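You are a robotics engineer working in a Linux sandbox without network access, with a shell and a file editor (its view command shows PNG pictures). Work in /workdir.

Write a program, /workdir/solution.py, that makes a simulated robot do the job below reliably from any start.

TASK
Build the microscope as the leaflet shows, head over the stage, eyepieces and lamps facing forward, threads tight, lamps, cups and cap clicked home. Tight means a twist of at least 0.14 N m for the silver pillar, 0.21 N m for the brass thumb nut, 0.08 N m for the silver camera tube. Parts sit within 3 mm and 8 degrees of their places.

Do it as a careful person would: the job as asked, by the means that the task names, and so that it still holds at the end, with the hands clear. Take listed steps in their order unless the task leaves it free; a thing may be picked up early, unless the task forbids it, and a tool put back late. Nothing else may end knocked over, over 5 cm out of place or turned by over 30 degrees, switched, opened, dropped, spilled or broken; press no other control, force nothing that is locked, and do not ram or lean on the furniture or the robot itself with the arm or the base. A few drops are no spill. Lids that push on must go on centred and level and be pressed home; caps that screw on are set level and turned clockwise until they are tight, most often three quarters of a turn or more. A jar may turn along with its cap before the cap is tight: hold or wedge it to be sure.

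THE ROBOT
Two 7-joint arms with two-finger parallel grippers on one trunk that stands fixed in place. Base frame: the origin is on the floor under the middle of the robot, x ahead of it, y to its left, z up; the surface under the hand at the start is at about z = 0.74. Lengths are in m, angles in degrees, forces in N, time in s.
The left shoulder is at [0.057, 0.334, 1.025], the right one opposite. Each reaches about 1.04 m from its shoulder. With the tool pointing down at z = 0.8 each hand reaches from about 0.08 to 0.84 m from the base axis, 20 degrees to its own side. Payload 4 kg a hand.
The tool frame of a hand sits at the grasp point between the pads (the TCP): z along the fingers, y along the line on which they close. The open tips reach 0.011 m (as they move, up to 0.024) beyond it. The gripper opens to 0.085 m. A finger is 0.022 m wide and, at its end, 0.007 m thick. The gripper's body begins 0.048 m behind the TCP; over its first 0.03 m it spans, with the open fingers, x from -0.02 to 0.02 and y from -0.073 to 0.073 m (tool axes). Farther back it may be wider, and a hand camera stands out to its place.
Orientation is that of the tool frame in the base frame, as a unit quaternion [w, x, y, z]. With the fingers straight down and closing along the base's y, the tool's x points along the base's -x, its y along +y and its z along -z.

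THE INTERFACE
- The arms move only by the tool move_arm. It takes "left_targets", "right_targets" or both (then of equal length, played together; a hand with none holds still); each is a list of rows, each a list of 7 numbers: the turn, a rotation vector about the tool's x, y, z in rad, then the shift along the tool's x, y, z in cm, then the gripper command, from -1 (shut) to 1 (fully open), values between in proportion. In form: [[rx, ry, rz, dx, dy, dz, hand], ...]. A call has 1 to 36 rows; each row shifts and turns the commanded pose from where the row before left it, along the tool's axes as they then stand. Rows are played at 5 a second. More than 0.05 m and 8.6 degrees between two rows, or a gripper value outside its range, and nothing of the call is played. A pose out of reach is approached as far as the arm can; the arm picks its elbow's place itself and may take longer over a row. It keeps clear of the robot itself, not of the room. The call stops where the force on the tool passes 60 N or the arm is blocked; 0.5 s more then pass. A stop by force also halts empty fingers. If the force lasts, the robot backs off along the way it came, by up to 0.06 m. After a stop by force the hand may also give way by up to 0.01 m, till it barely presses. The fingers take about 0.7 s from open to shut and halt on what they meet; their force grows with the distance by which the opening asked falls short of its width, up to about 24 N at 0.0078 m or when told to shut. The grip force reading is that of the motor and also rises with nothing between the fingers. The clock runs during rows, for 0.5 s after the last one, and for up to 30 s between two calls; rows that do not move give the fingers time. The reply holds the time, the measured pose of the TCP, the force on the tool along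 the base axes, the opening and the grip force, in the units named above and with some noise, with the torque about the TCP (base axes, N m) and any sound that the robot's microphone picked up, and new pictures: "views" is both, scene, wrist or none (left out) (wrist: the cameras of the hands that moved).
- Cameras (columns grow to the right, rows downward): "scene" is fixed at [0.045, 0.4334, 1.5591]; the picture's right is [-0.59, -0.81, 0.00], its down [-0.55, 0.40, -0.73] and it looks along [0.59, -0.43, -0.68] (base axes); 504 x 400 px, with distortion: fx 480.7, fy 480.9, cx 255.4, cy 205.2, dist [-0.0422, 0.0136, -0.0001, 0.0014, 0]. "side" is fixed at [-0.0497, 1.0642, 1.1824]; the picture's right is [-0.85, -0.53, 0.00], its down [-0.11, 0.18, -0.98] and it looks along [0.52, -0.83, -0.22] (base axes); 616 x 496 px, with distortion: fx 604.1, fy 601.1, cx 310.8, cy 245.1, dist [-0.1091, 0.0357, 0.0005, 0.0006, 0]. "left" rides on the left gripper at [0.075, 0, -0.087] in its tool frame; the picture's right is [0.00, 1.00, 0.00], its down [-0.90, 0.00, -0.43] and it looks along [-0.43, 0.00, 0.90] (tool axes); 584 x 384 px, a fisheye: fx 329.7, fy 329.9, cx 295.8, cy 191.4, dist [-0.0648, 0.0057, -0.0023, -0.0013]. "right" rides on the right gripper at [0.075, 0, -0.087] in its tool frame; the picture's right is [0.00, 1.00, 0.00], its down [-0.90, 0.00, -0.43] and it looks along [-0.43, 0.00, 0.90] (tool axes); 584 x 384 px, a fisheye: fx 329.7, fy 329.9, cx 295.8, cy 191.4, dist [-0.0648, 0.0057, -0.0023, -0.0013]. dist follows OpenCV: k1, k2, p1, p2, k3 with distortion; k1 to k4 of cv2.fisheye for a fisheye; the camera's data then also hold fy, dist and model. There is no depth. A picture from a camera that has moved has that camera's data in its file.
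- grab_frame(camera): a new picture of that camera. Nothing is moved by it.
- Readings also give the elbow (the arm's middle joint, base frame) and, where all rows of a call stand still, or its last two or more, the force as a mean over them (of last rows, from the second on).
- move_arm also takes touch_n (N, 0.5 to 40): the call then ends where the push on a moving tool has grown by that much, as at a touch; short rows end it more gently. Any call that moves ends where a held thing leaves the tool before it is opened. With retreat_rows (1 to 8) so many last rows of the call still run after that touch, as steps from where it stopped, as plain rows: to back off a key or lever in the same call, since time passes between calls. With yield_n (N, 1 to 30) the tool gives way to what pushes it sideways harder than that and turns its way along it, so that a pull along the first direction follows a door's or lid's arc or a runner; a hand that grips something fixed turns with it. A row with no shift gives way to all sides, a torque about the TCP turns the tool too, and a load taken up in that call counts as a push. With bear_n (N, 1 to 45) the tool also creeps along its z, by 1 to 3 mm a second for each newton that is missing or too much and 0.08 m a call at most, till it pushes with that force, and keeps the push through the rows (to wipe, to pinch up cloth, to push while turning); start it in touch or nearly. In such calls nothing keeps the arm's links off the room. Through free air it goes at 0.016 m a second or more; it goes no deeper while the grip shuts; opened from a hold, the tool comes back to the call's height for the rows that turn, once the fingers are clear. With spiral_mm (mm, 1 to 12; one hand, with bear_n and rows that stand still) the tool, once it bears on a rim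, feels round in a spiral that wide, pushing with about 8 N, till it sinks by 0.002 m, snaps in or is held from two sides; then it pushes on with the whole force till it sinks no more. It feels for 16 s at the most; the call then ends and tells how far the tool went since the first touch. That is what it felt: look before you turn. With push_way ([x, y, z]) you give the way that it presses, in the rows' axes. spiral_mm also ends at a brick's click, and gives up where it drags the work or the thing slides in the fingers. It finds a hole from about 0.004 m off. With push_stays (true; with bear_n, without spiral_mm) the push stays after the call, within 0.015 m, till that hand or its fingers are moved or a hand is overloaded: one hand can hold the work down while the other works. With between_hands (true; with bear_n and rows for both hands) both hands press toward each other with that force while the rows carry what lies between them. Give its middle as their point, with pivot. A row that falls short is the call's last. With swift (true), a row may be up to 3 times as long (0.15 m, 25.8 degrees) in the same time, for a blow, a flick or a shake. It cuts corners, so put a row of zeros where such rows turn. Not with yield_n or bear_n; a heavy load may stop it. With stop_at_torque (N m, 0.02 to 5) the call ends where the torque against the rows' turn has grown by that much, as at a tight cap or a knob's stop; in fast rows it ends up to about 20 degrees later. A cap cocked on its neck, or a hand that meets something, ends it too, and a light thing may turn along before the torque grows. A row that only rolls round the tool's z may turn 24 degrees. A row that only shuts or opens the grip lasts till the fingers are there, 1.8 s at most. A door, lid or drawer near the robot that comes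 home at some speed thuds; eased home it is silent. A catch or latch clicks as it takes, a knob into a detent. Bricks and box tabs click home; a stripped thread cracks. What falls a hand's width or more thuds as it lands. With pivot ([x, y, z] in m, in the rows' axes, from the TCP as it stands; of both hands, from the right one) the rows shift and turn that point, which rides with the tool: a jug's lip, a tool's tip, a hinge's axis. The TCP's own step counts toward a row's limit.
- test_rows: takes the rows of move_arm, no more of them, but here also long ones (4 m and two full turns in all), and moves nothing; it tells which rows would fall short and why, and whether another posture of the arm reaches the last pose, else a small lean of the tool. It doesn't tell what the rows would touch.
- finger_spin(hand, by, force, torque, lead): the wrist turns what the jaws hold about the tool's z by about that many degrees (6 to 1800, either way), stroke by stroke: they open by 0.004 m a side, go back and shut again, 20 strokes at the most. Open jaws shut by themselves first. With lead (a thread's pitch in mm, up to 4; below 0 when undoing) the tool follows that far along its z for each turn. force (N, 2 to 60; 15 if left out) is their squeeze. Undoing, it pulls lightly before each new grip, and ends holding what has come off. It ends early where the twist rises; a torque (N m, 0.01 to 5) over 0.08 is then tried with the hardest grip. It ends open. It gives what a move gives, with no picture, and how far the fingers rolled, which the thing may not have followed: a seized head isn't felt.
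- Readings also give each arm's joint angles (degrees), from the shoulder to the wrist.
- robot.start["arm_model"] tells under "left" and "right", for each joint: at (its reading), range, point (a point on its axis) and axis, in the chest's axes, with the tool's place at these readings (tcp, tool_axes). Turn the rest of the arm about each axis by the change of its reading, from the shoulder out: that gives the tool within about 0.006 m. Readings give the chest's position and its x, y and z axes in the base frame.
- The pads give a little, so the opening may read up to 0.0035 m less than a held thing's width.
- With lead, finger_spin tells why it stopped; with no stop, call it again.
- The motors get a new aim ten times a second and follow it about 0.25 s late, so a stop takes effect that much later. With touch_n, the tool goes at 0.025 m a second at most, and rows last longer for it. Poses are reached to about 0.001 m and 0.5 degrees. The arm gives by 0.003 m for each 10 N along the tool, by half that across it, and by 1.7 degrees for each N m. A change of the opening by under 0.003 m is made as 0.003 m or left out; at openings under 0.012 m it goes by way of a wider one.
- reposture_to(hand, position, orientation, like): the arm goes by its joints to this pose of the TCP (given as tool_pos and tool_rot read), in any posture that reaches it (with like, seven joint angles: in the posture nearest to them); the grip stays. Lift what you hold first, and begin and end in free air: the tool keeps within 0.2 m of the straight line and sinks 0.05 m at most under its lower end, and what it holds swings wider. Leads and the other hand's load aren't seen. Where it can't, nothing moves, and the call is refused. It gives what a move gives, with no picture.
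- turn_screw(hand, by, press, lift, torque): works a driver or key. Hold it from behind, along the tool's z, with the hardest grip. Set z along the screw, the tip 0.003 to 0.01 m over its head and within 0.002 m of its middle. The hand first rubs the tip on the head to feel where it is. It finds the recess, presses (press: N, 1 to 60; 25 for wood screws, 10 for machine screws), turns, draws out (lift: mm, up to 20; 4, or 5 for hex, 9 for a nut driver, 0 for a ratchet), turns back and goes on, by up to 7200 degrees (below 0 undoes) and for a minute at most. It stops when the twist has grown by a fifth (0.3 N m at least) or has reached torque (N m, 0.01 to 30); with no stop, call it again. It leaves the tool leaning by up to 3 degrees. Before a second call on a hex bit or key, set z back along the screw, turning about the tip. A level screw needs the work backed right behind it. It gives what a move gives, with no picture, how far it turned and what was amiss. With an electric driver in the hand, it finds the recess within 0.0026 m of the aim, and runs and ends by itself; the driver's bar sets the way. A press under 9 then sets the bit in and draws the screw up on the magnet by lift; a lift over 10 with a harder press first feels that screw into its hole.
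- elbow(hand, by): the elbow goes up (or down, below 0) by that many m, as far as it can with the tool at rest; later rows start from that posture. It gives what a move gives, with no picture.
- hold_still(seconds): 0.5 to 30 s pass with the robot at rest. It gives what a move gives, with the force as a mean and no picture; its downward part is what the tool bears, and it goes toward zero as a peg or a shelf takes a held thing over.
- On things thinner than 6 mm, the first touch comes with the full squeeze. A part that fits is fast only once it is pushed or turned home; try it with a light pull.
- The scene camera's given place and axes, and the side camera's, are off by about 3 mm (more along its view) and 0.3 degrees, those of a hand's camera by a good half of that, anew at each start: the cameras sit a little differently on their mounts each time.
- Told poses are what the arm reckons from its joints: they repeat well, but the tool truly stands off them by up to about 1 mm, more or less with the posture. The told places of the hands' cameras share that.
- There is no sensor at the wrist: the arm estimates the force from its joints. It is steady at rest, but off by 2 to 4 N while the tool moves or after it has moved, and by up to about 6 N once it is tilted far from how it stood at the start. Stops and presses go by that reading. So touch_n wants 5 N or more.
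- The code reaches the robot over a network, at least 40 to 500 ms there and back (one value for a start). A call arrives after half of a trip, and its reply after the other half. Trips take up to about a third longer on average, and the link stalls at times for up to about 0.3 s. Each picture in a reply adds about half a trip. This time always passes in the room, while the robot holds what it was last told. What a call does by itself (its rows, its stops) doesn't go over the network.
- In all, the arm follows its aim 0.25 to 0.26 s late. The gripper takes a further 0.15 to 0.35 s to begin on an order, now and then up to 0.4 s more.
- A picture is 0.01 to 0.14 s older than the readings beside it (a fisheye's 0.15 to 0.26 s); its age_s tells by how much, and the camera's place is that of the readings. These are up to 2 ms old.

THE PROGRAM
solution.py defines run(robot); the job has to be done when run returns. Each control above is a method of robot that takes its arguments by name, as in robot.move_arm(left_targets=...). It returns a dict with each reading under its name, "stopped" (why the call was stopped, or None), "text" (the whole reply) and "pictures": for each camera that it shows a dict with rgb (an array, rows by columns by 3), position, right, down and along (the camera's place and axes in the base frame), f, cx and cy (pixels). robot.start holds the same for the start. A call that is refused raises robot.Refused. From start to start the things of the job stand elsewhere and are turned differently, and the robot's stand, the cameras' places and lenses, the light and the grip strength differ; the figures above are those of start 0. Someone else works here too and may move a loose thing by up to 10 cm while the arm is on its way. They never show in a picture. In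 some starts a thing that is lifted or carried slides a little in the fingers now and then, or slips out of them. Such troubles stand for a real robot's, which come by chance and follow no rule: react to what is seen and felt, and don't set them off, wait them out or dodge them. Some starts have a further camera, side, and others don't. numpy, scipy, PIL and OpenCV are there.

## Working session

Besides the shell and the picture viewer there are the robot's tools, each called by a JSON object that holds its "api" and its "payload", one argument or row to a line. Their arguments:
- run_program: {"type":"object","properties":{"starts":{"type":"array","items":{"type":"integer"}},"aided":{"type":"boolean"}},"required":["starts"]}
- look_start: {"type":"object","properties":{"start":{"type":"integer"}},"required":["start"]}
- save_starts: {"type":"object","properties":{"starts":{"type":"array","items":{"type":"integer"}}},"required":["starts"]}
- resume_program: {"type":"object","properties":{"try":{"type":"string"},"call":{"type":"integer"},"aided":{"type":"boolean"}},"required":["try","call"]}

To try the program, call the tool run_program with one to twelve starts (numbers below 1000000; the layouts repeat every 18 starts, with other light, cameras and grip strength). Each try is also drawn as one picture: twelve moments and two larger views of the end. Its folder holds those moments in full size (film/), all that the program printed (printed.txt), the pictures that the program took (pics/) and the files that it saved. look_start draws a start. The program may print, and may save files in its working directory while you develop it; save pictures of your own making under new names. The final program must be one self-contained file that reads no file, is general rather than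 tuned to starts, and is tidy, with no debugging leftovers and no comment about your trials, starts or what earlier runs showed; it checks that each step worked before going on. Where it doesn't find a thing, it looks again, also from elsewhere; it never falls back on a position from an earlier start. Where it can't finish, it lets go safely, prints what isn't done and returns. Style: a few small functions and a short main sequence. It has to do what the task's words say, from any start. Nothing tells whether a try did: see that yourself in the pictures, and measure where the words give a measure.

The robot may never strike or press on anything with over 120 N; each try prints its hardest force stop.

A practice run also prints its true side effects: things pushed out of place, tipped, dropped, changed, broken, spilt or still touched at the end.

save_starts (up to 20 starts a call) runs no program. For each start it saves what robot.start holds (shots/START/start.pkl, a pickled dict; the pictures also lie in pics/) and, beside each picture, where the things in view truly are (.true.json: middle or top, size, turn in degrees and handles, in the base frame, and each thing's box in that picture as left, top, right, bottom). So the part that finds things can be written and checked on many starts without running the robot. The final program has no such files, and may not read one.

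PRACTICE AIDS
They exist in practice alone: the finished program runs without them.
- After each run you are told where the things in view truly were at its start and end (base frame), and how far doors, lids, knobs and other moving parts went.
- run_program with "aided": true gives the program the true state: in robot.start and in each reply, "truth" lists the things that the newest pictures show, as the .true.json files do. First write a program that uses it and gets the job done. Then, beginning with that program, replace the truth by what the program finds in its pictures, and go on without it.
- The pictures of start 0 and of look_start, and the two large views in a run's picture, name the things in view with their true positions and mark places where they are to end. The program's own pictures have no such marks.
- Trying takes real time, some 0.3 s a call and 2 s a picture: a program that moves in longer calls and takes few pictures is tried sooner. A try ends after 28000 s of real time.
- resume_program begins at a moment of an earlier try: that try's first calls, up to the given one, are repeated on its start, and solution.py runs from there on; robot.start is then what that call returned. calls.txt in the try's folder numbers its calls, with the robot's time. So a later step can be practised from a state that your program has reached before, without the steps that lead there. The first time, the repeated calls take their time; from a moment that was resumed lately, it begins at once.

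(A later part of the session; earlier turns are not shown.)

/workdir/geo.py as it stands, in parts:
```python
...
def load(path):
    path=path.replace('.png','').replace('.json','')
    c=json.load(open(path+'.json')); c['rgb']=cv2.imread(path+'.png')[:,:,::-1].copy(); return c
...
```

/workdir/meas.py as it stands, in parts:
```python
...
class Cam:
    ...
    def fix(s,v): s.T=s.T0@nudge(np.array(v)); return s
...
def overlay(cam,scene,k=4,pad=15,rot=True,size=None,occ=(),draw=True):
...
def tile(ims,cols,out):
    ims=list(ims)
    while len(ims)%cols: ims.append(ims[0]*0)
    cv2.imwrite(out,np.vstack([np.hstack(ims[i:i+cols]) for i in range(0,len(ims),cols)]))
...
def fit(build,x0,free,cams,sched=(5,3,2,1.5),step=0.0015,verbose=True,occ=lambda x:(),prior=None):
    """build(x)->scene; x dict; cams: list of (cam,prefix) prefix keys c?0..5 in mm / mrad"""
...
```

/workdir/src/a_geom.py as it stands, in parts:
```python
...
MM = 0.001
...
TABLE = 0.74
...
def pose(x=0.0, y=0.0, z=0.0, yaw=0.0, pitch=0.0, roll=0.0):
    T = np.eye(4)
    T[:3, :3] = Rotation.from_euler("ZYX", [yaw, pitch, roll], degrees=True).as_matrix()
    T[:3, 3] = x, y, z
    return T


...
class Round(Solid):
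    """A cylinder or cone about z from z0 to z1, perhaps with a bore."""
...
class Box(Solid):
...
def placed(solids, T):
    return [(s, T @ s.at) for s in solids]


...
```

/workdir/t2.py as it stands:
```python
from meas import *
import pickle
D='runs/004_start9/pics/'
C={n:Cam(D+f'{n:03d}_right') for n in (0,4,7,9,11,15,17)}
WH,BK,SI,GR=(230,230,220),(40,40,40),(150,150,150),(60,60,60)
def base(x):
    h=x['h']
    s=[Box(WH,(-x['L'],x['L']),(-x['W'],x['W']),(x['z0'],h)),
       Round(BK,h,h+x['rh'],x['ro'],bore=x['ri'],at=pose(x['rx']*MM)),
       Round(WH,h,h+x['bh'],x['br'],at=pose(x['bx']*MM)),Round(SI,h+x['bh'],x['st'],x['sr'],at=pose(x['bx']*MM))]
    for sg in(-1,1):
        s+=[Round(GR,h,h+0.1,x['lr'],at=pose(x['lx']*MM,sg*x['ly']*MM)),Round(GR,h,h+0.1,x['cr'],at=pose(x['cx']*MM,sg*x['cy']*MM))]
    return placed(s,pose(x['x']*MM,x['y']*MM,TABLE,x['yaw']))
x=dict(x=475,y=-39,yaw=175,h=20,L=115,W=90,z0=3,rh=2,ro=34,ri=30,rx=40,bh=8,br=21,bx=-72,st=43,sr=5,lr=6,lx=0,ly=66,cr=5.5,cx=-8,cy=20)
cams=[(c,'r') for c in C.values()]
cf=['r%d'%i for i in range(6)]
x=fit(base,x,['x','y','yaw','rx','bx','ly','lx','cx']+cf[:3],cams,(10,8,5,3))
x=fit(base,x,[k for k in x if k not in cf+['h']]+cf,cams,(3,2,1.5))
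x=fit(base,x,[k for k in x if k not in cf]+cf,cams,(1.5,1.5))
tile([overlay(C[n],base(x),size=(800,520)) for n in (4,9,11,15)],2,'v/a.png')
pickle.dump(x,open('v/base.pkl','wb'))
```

View /workdir/v/a.png

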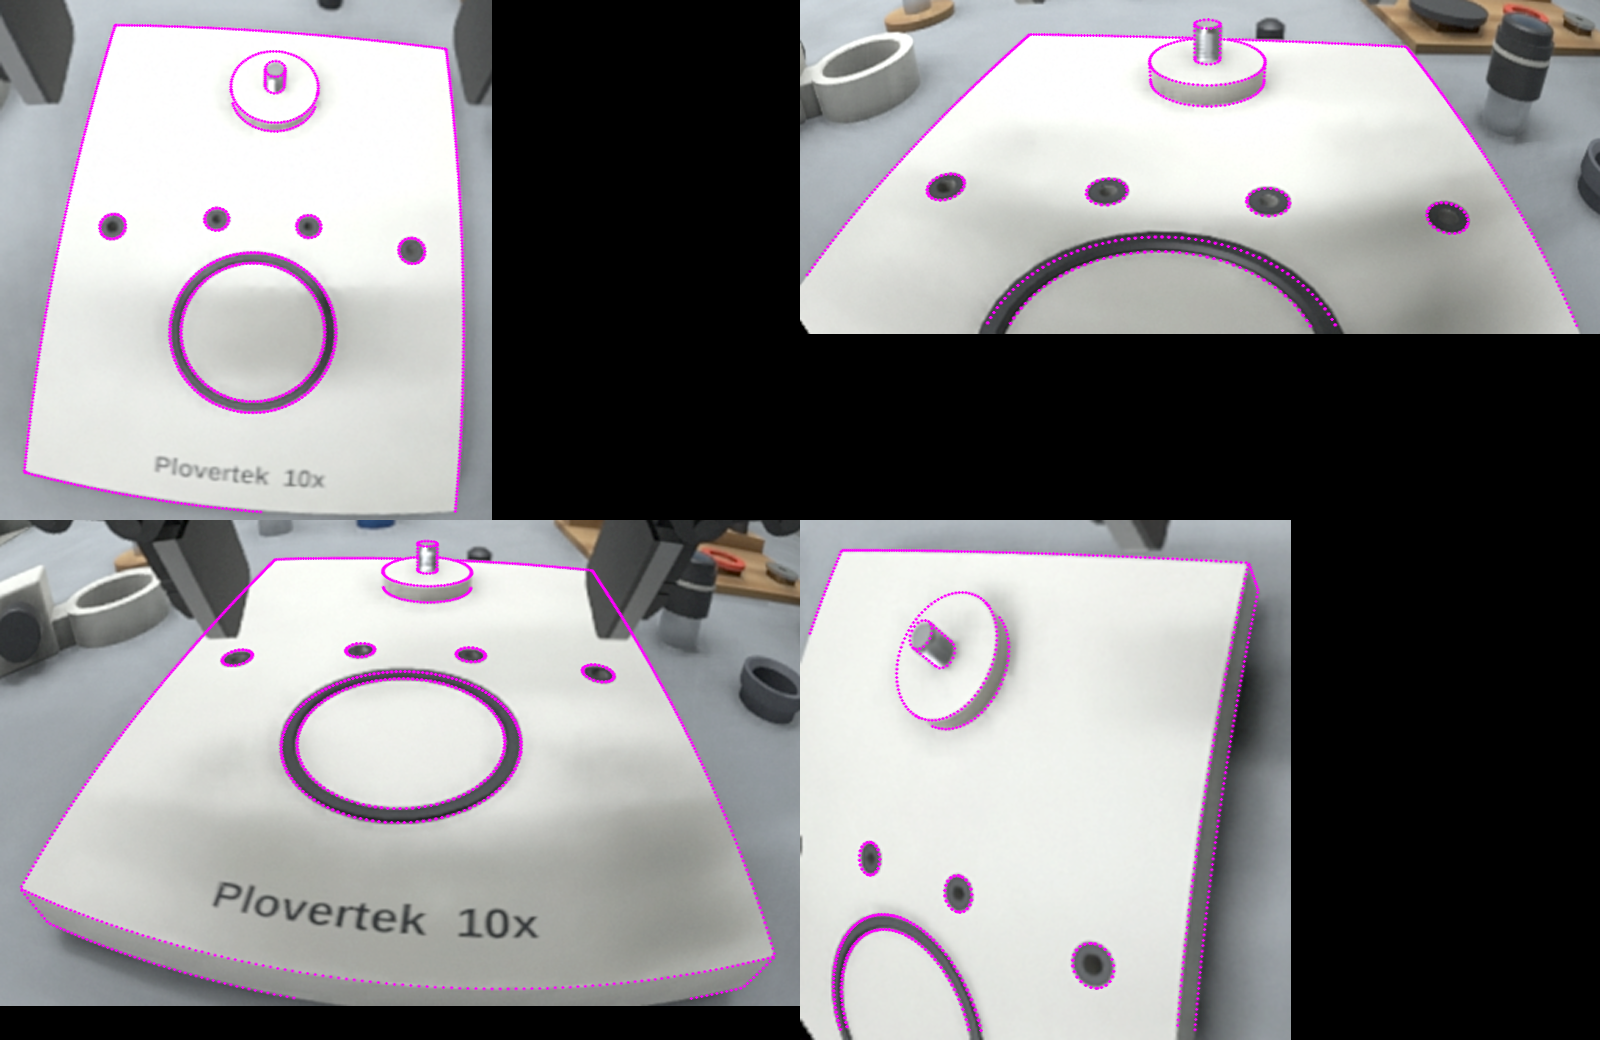

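```bash
cd /workdir && cat > t3.py <<'EOF'
from meas import *
import pickle
exec(open('t2.py').read().split('x=dict(')[0])
C={n:Cam(D+f'{n:03d}_right') for n in (0,4,7,9,11,15,17,21,23,26,28,30,34,39,44,46,49,51)}
x=dict(x=475,y=-39,yaw=175,h=21,L=115,W=90,z0=3,rh=2,ro=34,ri=29.6,rx=40,bh=8,br=21,bx=-75,st=43,sr=4.5,lr=6,lx=0,ly=66,cr=5.25,cx=-8,cy=20)
cf=['r%d'%i for i in range(6)]
RED,WOOD,GRN,BRS=(200,50,40),(160,110,60),(30,110,70),(110,80,20)
def flat(x):
    T=pose(x['tx']*MM,x['ty']*MM,TABLE,x['tyaw'])
    return placed([Round(BK,16,22,x['pr'],at=pose(x['px']*MM,x['py']*MM)),Round(RED,16,20,20,bore=x['ri2'],at=pose(x['qx']*MM,x['qy']*MM)),Round(SI,16,19,17,bore=x['wi'],at=pose(x['wx']*MM,x['wy']*MM))],T)
x.update(tx=658,ty=-280,tyaw=180,pr=29,px=0,py=-75,qx=0,qy=0,wx=0,wy=70,ri2=13,wi=4.5)
cams=[(c,'r') for n,c in C.items() if n<=44]
pri={k:0.5 for k in cf}
both=lambda x:base(x)+flat(x)
x=fit(both,x,['x','y','yaw','px','py','qx','qy','wx','wy']+cf,cams,(8,5,3),prior=pri)
x=fit(both,x,['x','y','yaw','px','py','qx','qy','wx','wy','h','rh','ri','ro','bh','st','z0','pr','ri2','wi','rx','bx','cx','lx']+cf,cams,(2,1.5,1.5),prior=pri)
cam={k:x[k] for k in cf}; pickle.dump(cam,open('v/cam_r.pkl','wb'))
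for c in C.values(): c.fix([cam[k]*1e-3 for k in cf])
def z(n,u0,v0,u1,v1,size=(590,590)):
    im=cv2.rotate(C[n].rgb[:,:,::-1],cv2.ROTATE_180)[v0:v1,u0:u1]; im=cv2.resize(im,size,interpolation=cv2.INTER_CUBIC); return (255*(im/255.)**0.7).astype(np.uint8)
tile([z(17,235,145,345,255),z(17,300,245,410,355),z(51,230,135,360,265),z(26,205,150,345,290),z(30,170,105,340,275),z(39,190,55,410,275)],3,'v/a.png')
EOF
time python3 t3.py
```

```text
med 0.34 {'x': 475.43, 'y': -38.53, 'yaw': 175.32, 'px': -0.19, 'py': -75.31, 'qx': -0.34, 'qy': -0.61, 'wx': -0.47, 'wy': 69.21, 'r0': 0.67, 'r1': 0.81, 'r2': 1.78, 'r3': -2.69, 'r4': -1.55, 'r5': -4.84}
med 0.24 {'x': 475.43, 'y': -38.47, 'yaw': 175.27, 'px': -0.53, 'py': -75.56, 'qx': -0.64, 'qy': -0.6, 'wx': -0.71, 'wy': 69.28, 'h': 21.82, 'rh': 1.36, 'ri': 29.52, 'ro': 33.97, 'bh': 7.76, 'st': 42.82, 'z0': 6.07, 'pr': 28.83, 'ri2': 12.82, 'wi': 4.18, 'rx': 40.01, 'bx': -75.21, 'cx': -8.1, 'lx': -0.14, 'r0': 0.66, 'r1': 1.36, 'r2': 1.4, 'r3': -1.71, 'r4': -1.05, 'r5': -4.34}
real	0m6.768s
user	0m11.062s
sys	0m0.176s
```

View /workdir/v/a.png

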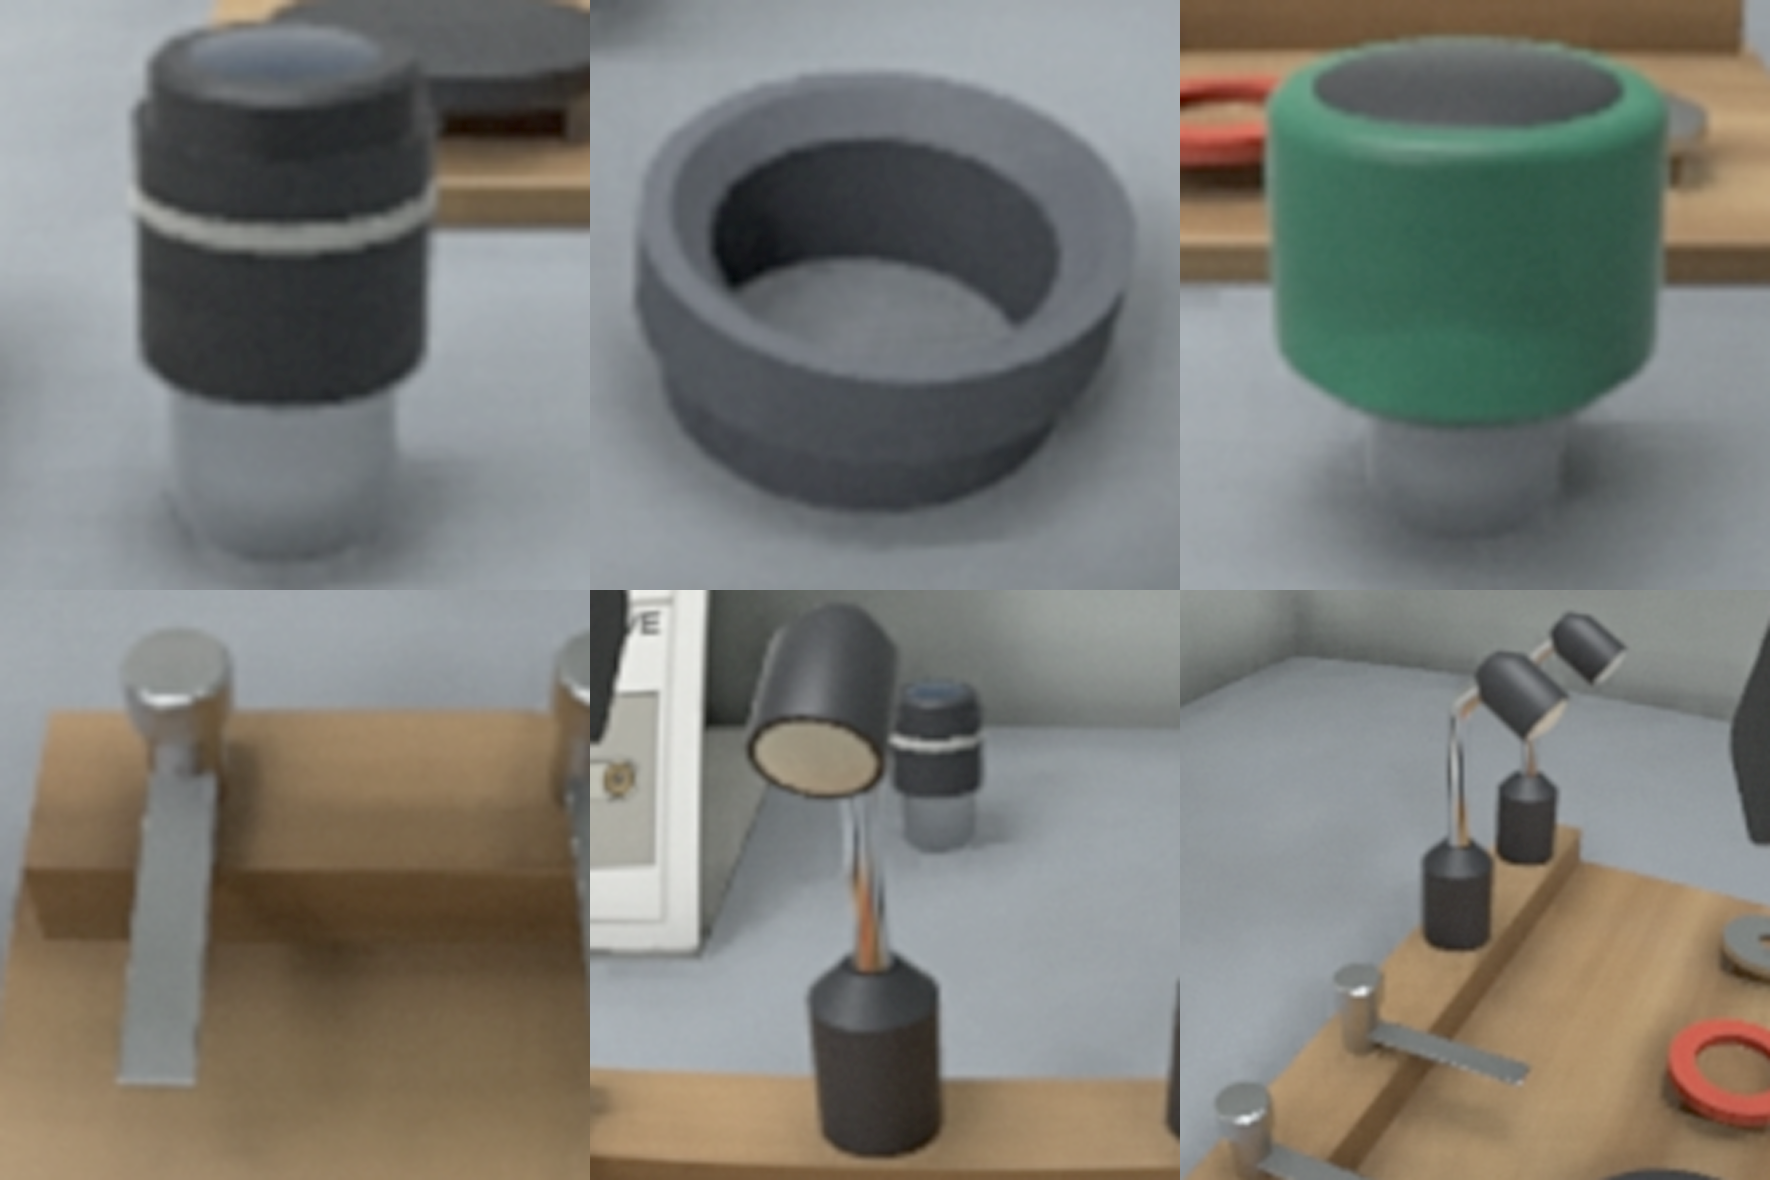

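```bash
cd /workdir && cat > t4.py <<'EOF'
from meas import *
import pickle
D='runs/004_start9/pics/'
C={n:Cam(D+f'{n:03d}_right') for n in (0,4,7,9,11,15,17,21,23,26,28,30,34,39,44,46,49,51)}
cam=pickle.load(open('v/cam_r.pkl','rb'))
WH,BK,SI,GR=(230,230,220),(40,40,40),(150,150,150),(60,60,60)
RED,WOOD,GRN,BRS=(200,50,40),(160,110,60),(30,110,70),(110,80,20)
def at(x): return pose(x['x']*MM,x['y']*MM,TABLE,x.get('yaw',0))
ims=[]
def do(name,build,x,views,show,fixed=(),first=('x','y')):
    print(name); cams=[(C[n],'r') for n in views]; keys=[k for k in x if k not in fixed]; x=dict(x,**cam)
    x=fit(build,x,list(first),cams,(9,6,4),step=0.001,verbose=False)
    x=fit(build,x,keys,cams,(4,3,2,1.5),step=0.001,prior={k:0.3 for k in keys})
    for n in show: ims.append(overlay(C[n],build(x),size=(440,440),pad=8))
    return x
do('eye',lambda x:placed([Round(SI,0,x['a'],x['r0_']),Round(BK,x['a'],x['b'],x['R']),Round(WH,x['b'],x['c'],x['R']),Round(BK,x['c'],x['d'],x['R']),Round(BK,x['d'],x['e'],x['R2']),Round((20,40,70),x['e'],x['e']+.1,x['rl'])],at(x)),
  dict(x=543,y=-179,a=18,b=34,c=36,d=43,e=50,r0_=11.5,R=14.2,R2=13,rl=9),(7,9,15,17,44,51),(17,15))
do('cup',lambda x:placed([Round(GR,0,x['a'],x['ra'],bore=x['ri']),Round(GR,x['a'],x['b'],x['rb'],x['rc'],bore=x['ri']),Round(GR,x['b'],x['c'],x['rc'],bore=x['rj'])],at(x)),
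  dict(x=494,y=-208,a=7,b=11,c=14,ra=16.5,rb=17,rc=18,ri=13.5,rj=16),(4,7,11,15,17,44,51),(17,15))
do('cam',lambda x:placed([Round(SI,0,x['a'],x['ra']),Round(GRN,x['a'],x['b'],x['rb'],x['R']),Round(GRN,x['b'],x['c'],x['R']),Round(GRN,x['c'],52,x['R'],x['rt']),Round(BK,52,52.1,x['rl'])],at(x)),
  dict(x=560,y=-322,a=16,b=21,c=50,ra=11.5,rb=14,R=22,rt=20,rl=17),(15,17,39,44,51),(51,44))
do('nut',lambda x:placed([Round(BRS,x['a'],x['b'],x['R'],bore=x['ri'])],at(x)),dict(x=461,y=-418,a=0,b=14,R=16,ri=4),(44,46,49,51),(46,49))
do('cap',lambda x:placed([Round(BK,0,x['a'],x['R']),Round(BK,x['a'],x['b'],x['R'],x['rt'])],at(x)),dict(x=644,y=-80,a=13,b=16,R=8,rt=5),(4,7,21,28),(7,28))
def lamp(x):
    hd=pose(x['hx']*MM,0,x['hz']*MM,0,x['hp'])
    return placed([Round(BK,x['a'],x['b'],x['R']),Round(BK,x['b'],x['c'],x['R'],x['rt']),Round(SI,x['c'],x['d'],x['rs']),Round(BK,-x['l'],0,x['rh'],at=hd),Round(BK,0,x['l2'],x['rh'],x['rh2'],at=hd)],at(x))
do('lamp',lamp,dict(x=753,y=-360,yaw=180,a=22,b=46,c=52,d=95,R=10,rt=4,rs=2.5,hx=15,hz=107,hp=-45,l=17,l2=5,rh=8.5,rh2=5),(23,30,34,39,51),(30,34,39),first=('x','y','hx','hz'))
def clip(x):
    return placed([Round(SI,x['a'],x['b'],x['R']),Round(SI,x['b'],x['c'],x['R2']),Box(SI,(4,x['L']),(-x['w'],x['w']),(x['bz'],x['bz']+.8))],at(x))
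do('clip',clip,dict(x=753,y=-240,yaw=180,a=22,b=41,c=46,R=5.5,R2=6.5,L=45,w=4,bz=29),(21,26,28,30,39),(26,39,28))
tile(ims,4,'v/a.png')
EOF
time python3 t4.py
```

```text
eye
med 0.21 {'x': 543.47, 'y': -178.7, 'a': 20.07, 'b': 34.04, 'c': 34.76, 'd': 43.86, 'e': 50.16, 'r0_': 11.23, 'R': 14.31, 'R2': 12.08, 'rl': 8.85}
cup
med 0.32 {'x': 484.32, 'y': -205.94, 'a': 5.95, 'b': 10.08, 'c': 16.06, 'ra': 16.92, 'rb': 16.98, 'rc': 17.44, 'ri': 13.36, 'rj': 17.31}
cam
med 0.29 {'x': 560.08, 'y': -321.99, 'a': 18.49, 'b': 22.35, 'c': 49.86, 'ra': 10.84, 'rb': 13.98, 'R': 21.74, 'rt': 20.4, 'rl': 16.9}
nut
med 0.26 {'x': 461.26, 'y': -417.71, 'a': 1.03, 'b': 14.06, 'R': 15.6, 'ri': 4.02}
cap
med 0.0 {'x': 644.86, 'y': -82.15, 'a': 8.57, 'b': 16.42, 'R': 8.31, 'rt': 7.04}
lamp
med 0.26 {'x': 753.6, 'y': -359.14, 'yaw': 179.93, 'a': 24.34, 'b': 50.04, 'c': 56.54, 'd': 99.16, 'R': 10.71, 'rt': 3.33, 'rs': 2.92, 'hx': 12.66, 'hz': 108.66, 'hp': -54.33, 'l': 16.46, 'l2': 5.74, 'rh': 8.76, 'rh2': 4.94}
clip
med 0.32 {'x': 753.2, 'y': -239.35, 'yaw': 180.01, 'a': 24.12, 'b': 39.27, 'c': 45.57, 'R': 4.78, 'R2': 6.35, 'L': 45.75, 'w': 4.05, 'bz': 30.37}
real	0m4.777s
user	0m7.968s
sys	0m0.156s
```

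View /workdir/v/a.png

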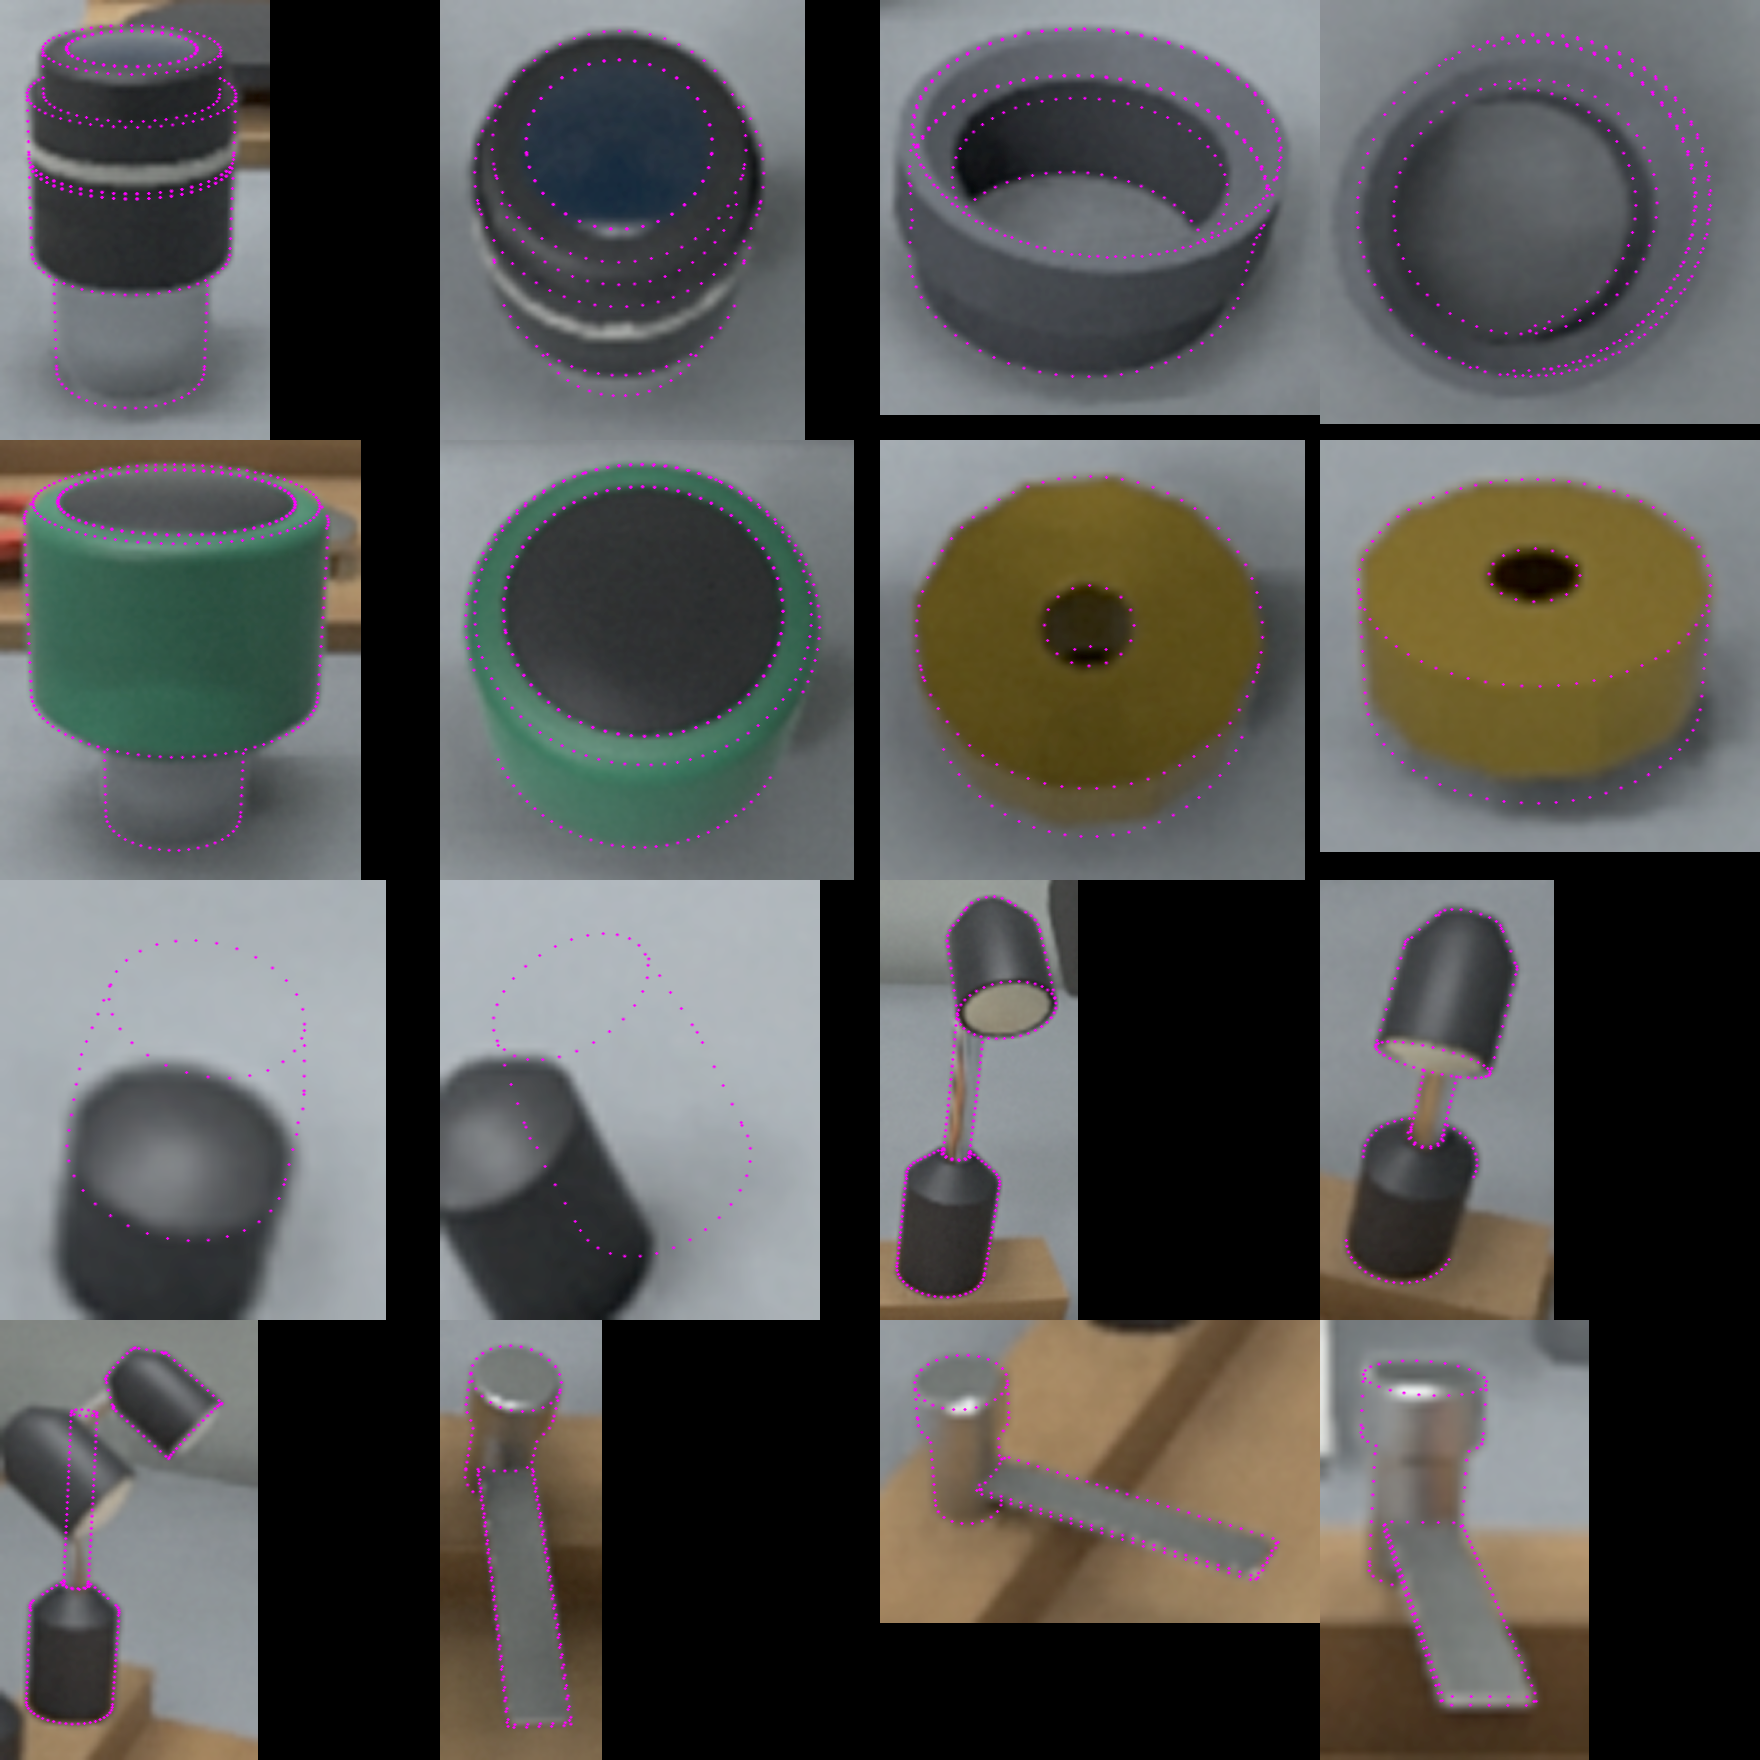

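```bash
cd /workdir && cat > t5.py <<'EOF'
exec(open('t4.py').read().split("do('eye'")[0])
do('cup',lambda x:placed([Round(GR,0,x['a'],x['ra'],bore=x['ri']),Round(GR,x['a'],x['b'],x['rb'],x['rm'],bore=x['ri']),Round(GR,x['b'],x['c'],x['rm'],x['rc'],bore=x['rj'])],at(x)),
  dict(x=484,y=-206,a=6,b=9.5,c=15,ra=17,rb=17.2,rm=18.5,rc=19,ri=13.2,rj=16.5),(4,7,11,17,44,51),(17,51),first=('x',))
do('cap',lambda x:placed([Round(BK,0,x['a'],x['R']),Round(BK,x['a'],x['b'],x['R'],x['rt'])],at(x)),dict(x=637,y=-79,a=13,b=16,R=8,rt=4),(4,7,21,28),(7,28))
W2=(161,110,60)
do('tray',lambda x:placed([Box(WOOD,(x['x0'],x['x1']),(x['y0'],x['y1']),(0,x['h'])),Box(WOOD,(x['a0'],x['a1']),(x['b0'],x['b1']),(x['h'],x['h2']))],at(x)),
  dict(x=658,y=-280,yaw=180,x0=-110,x1=38,y0=-113,y1=110,h=6,a0=-106,a1=-84,b0=-108,b1=105,h2=24),(21,23,26,28,30,34,39,44),(23,39),fixed=('x','y','yaw'),first=('x0','x1','y0','y1','a0','a1','b0','b1'))
C.update({n:Cam(D+f'{n:03d}_left') for n in (55,57,59,64,67,70,73,76)})
C[1]=Cam(D+'000_left')
BLU=(20,50,120)
def sleeve(x): return placed([Round(BLU,0,95,17,bore=x['sb'])],pose(x['sx']*MM,x['sy']*MM,TABLE))
def tube(x): return placed([Round(SI,0,x['th'],x['tr'],bore=x['tb'])],pose(x['ux']*MM,x['uy']*MM,TABLE))
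def pillar(x): return placed([Round(WOOD,0,8,x['fr']),Round(SI,8,x['ph'],12.5),Round(SI,x['ph'],186,x['pr'])],pose(x['px']*MM,x['py']*MM,TABLE))
def arm(x):
    kn=pose(x['kx']*MM,0,x['kz']*MM,roll=90)
    return placed([Round(WH,0,50,x['hr'],bore=x['hb']),Box(WH,(x['b0'],x['b1']),(-x['bw'],x['bw']),(x['bz0'],x['bz1'])),Round(BK,x['bw'],x['kl'],x['kr'],at=kn),Round(BK,-x['kl'],-x['bw'],x['kr'],at=kn),
      Round(WH,x['rz0'],x['rz'],x['rr'],bore=x['rb'],at=pose(x['rx']*MM)),Box(WH,(x['b1'],x['rx']-x['rr']+2),(-x['nw'],x['nw']),(x['rz0'],x['nz']))],pose(x['ax']*MM,x['ay']*MM,TABLE,x['ayaw']))
def head(x):
    s=[Round(BK,0,x['z1'],x['r1']),Round(WH,x['z1'],x['z2'],x['r2']),Box(WH,(x['x0'],x['x1']),(-x['w'],x['w']),(x['z2'],x['z3'])),Round(SI,x['z3'],x['z4'],x['r4'],at=pose(x['ox']*MM))]
    for sg in(-1,1): s.append(Round(BK,-45,0,x['er'],bore=x['eb'],at=pose(x['ex']*MM,sg*x['ey']*MM,x['ez']*MM,0,x['ep'])))
    return placed(s,pose(x['hx']*MM,x['hy']*MM,TABLE,x['hyaw']))
c,s=np.cos(np.radians(-56)),np.sin(np.radians(-56))
x=dict(sx=756,sy=-5,sb=13,ux=750,uy=84,th=40,tr=14,tb=11.5,px=697,py=185,fr=28,ph=158,pr=4,
  ax=543-64.5*c,ay=183-64.5*s,ayaw=-56,hr=21,hb=13,b0=15,b1=72,bw=18,bz0=0,bz1=50,kx=52,kz=25,kl=32,kr=17,rz0=0,rz=22,rr=35,rb=27,rx=115,nw=9,nz=22,
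  hx=554.5,hy=398,hyaw=-64,z1=45,r1=26,z2=85,r2=31,x0=-31,x1=30,w=48,z3=117,z4=123,r4=11,ox=-12,er=15,eb=11.6,ex=35,ey=31,ez=148,ep=30)
pickle.dump(x,open('v/xl0.pkl','wb'))
cf=['l%d'%i for i in range(6)]
cams=[(C[n],'l') for n in (1,55,57,59,64,67,70,73,76)]
x=fit(lambda x:sleeve(x)+pillar(x),x,cf[:3],cams,(8,5,3),prior={k:.5 for k in cf})
x=fit(lambda x:sleeve(x)+pillar(x)+tube(x),x,cf+'sb ux uy th tr tb fr ph pr'.split(),cams,(5,3,2),prior={k:.5 for k in cf})
x=fit(arm,x,'ax ay ayaw kx rx b1'.split(),cams,(9,6,4))
x=fit(arm,x,'ax ay ayaw hr hb b0 b1 bw bz0 bz1 kx kz kl kr rz0 rz rr rb rx nw nz'.split(),cams,(5,3,2,1.5),prior={k:.3 for k in x})
x=fit(head,x,'hx hy hyaw ex ez ep'.split(),cams,(12,9,6))
x=fit(head,x,'hx hy hyaw z1 r1 z2 r2 x0 x1 w z3 z4 r4 ox er eb ex ey ez ep'.split(),cams,(8,5,3,2,1.5),prior={k:.3 for k in x})
ims+=[overlay(C[n],f(x),size=(440,440),pad=8) for f,n in ((arm,64),(arm,67),(head,55),(head,57),(tube,76),(pillar,70))]
tile(ims,4,'v/a.png')
EOF
time python3 t5.py
```

```text
cup
med 0.24 {'x': 483.31, 'y': -205.38, 'a': 0.24, 'b': 9.44, 'c': 15.68, 'ra': 16.29, 'rb': 15.94, 'rm': 18.69, 'rc': 18.49, 'ri': 13.33, 'rj': 18.52}
cap
med 0.23 {'x': 634.09, 'y': -79.49, 'a': 13.12, 'b': 17.08, 'R': 7.76, 'rt': 4.35}
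tray
med 0.25 {'x0': -115.26, 'x1': 34.27, 'y0': -115.3, 'y1': 113.89, 'h': 7.81, 'a0': -108.84, 'a1': -82.7, 'b0': -110.61, 'b1': 109.23, 'h2': 23.71}
med 0.61 {'l0': -1.25, 'l1': 0.91, 'l2': -1.96}
med 0.38 {'l0': -1.74, 'l1': -1.19, 'l2': -1.97, 'l3': -8.2, 'l4': 1.66, 'l5': 2.43, 'sb': 12.74, 'ux': 744.13, 'uy': 83.61, 'th': 46.34, 'tr': 12.56, 'tb': 11.17, 'fr': 31.72, 'ph': 154.55, 'pr': 3.75}
med 0.83 {'ax': 505.93, 'ay': 236.59, 'ayaw': -55.51, 'kx': 53.89, 'rx': 114.79, 'b1': 71.35}
med 0.3 {'ax': 506.85, 'ay': 236.54, 'ayaw': -55.84, 'hr': 22.17, 'hb': 12.27, 'b0': 14.97, 'b1': 71.36, 'bw': 18.56, 'bz0': 0.89, 'bz1': 47.43, 'kx': 52.24, 'kz': 25.35, 'kl': 34.26, 'kr': 15.12, 'rz0': -0.3, 'rz': 21.26, 'rr': 34.19, 'rb': 26.05, 'rx': 115.23, 'nw': 11.89, 'nz': 22.54}
med 1.27 {'hx': 556.63, 'hy': 397.17, 'hyaw': -62.77, 'ex': 33.52, 'ez': 146.57, 'ep': 34.44}
med 0.29 {'hx': 554.44, 'hy': 398.7, 'hyaw': -63.77, 'z1': 49.28, 'r1': 23.93, 'z2': 89.94, 'r2': 30.8, 'x0': -27.03, 'x1': 25.69, 'w': 47.39, 'z3': 117.26, 'z4': 122.17, 'r4': 11.2, 'ox': -10.84, 'er': 14.83, 'eb': 14.6, 'ex': 35.19, 'ey': 32.19, 'ez': 146.82, 'ep': 35.64}
real	0m7.616s
user	0m13.854s
sys	0m0.160s
```

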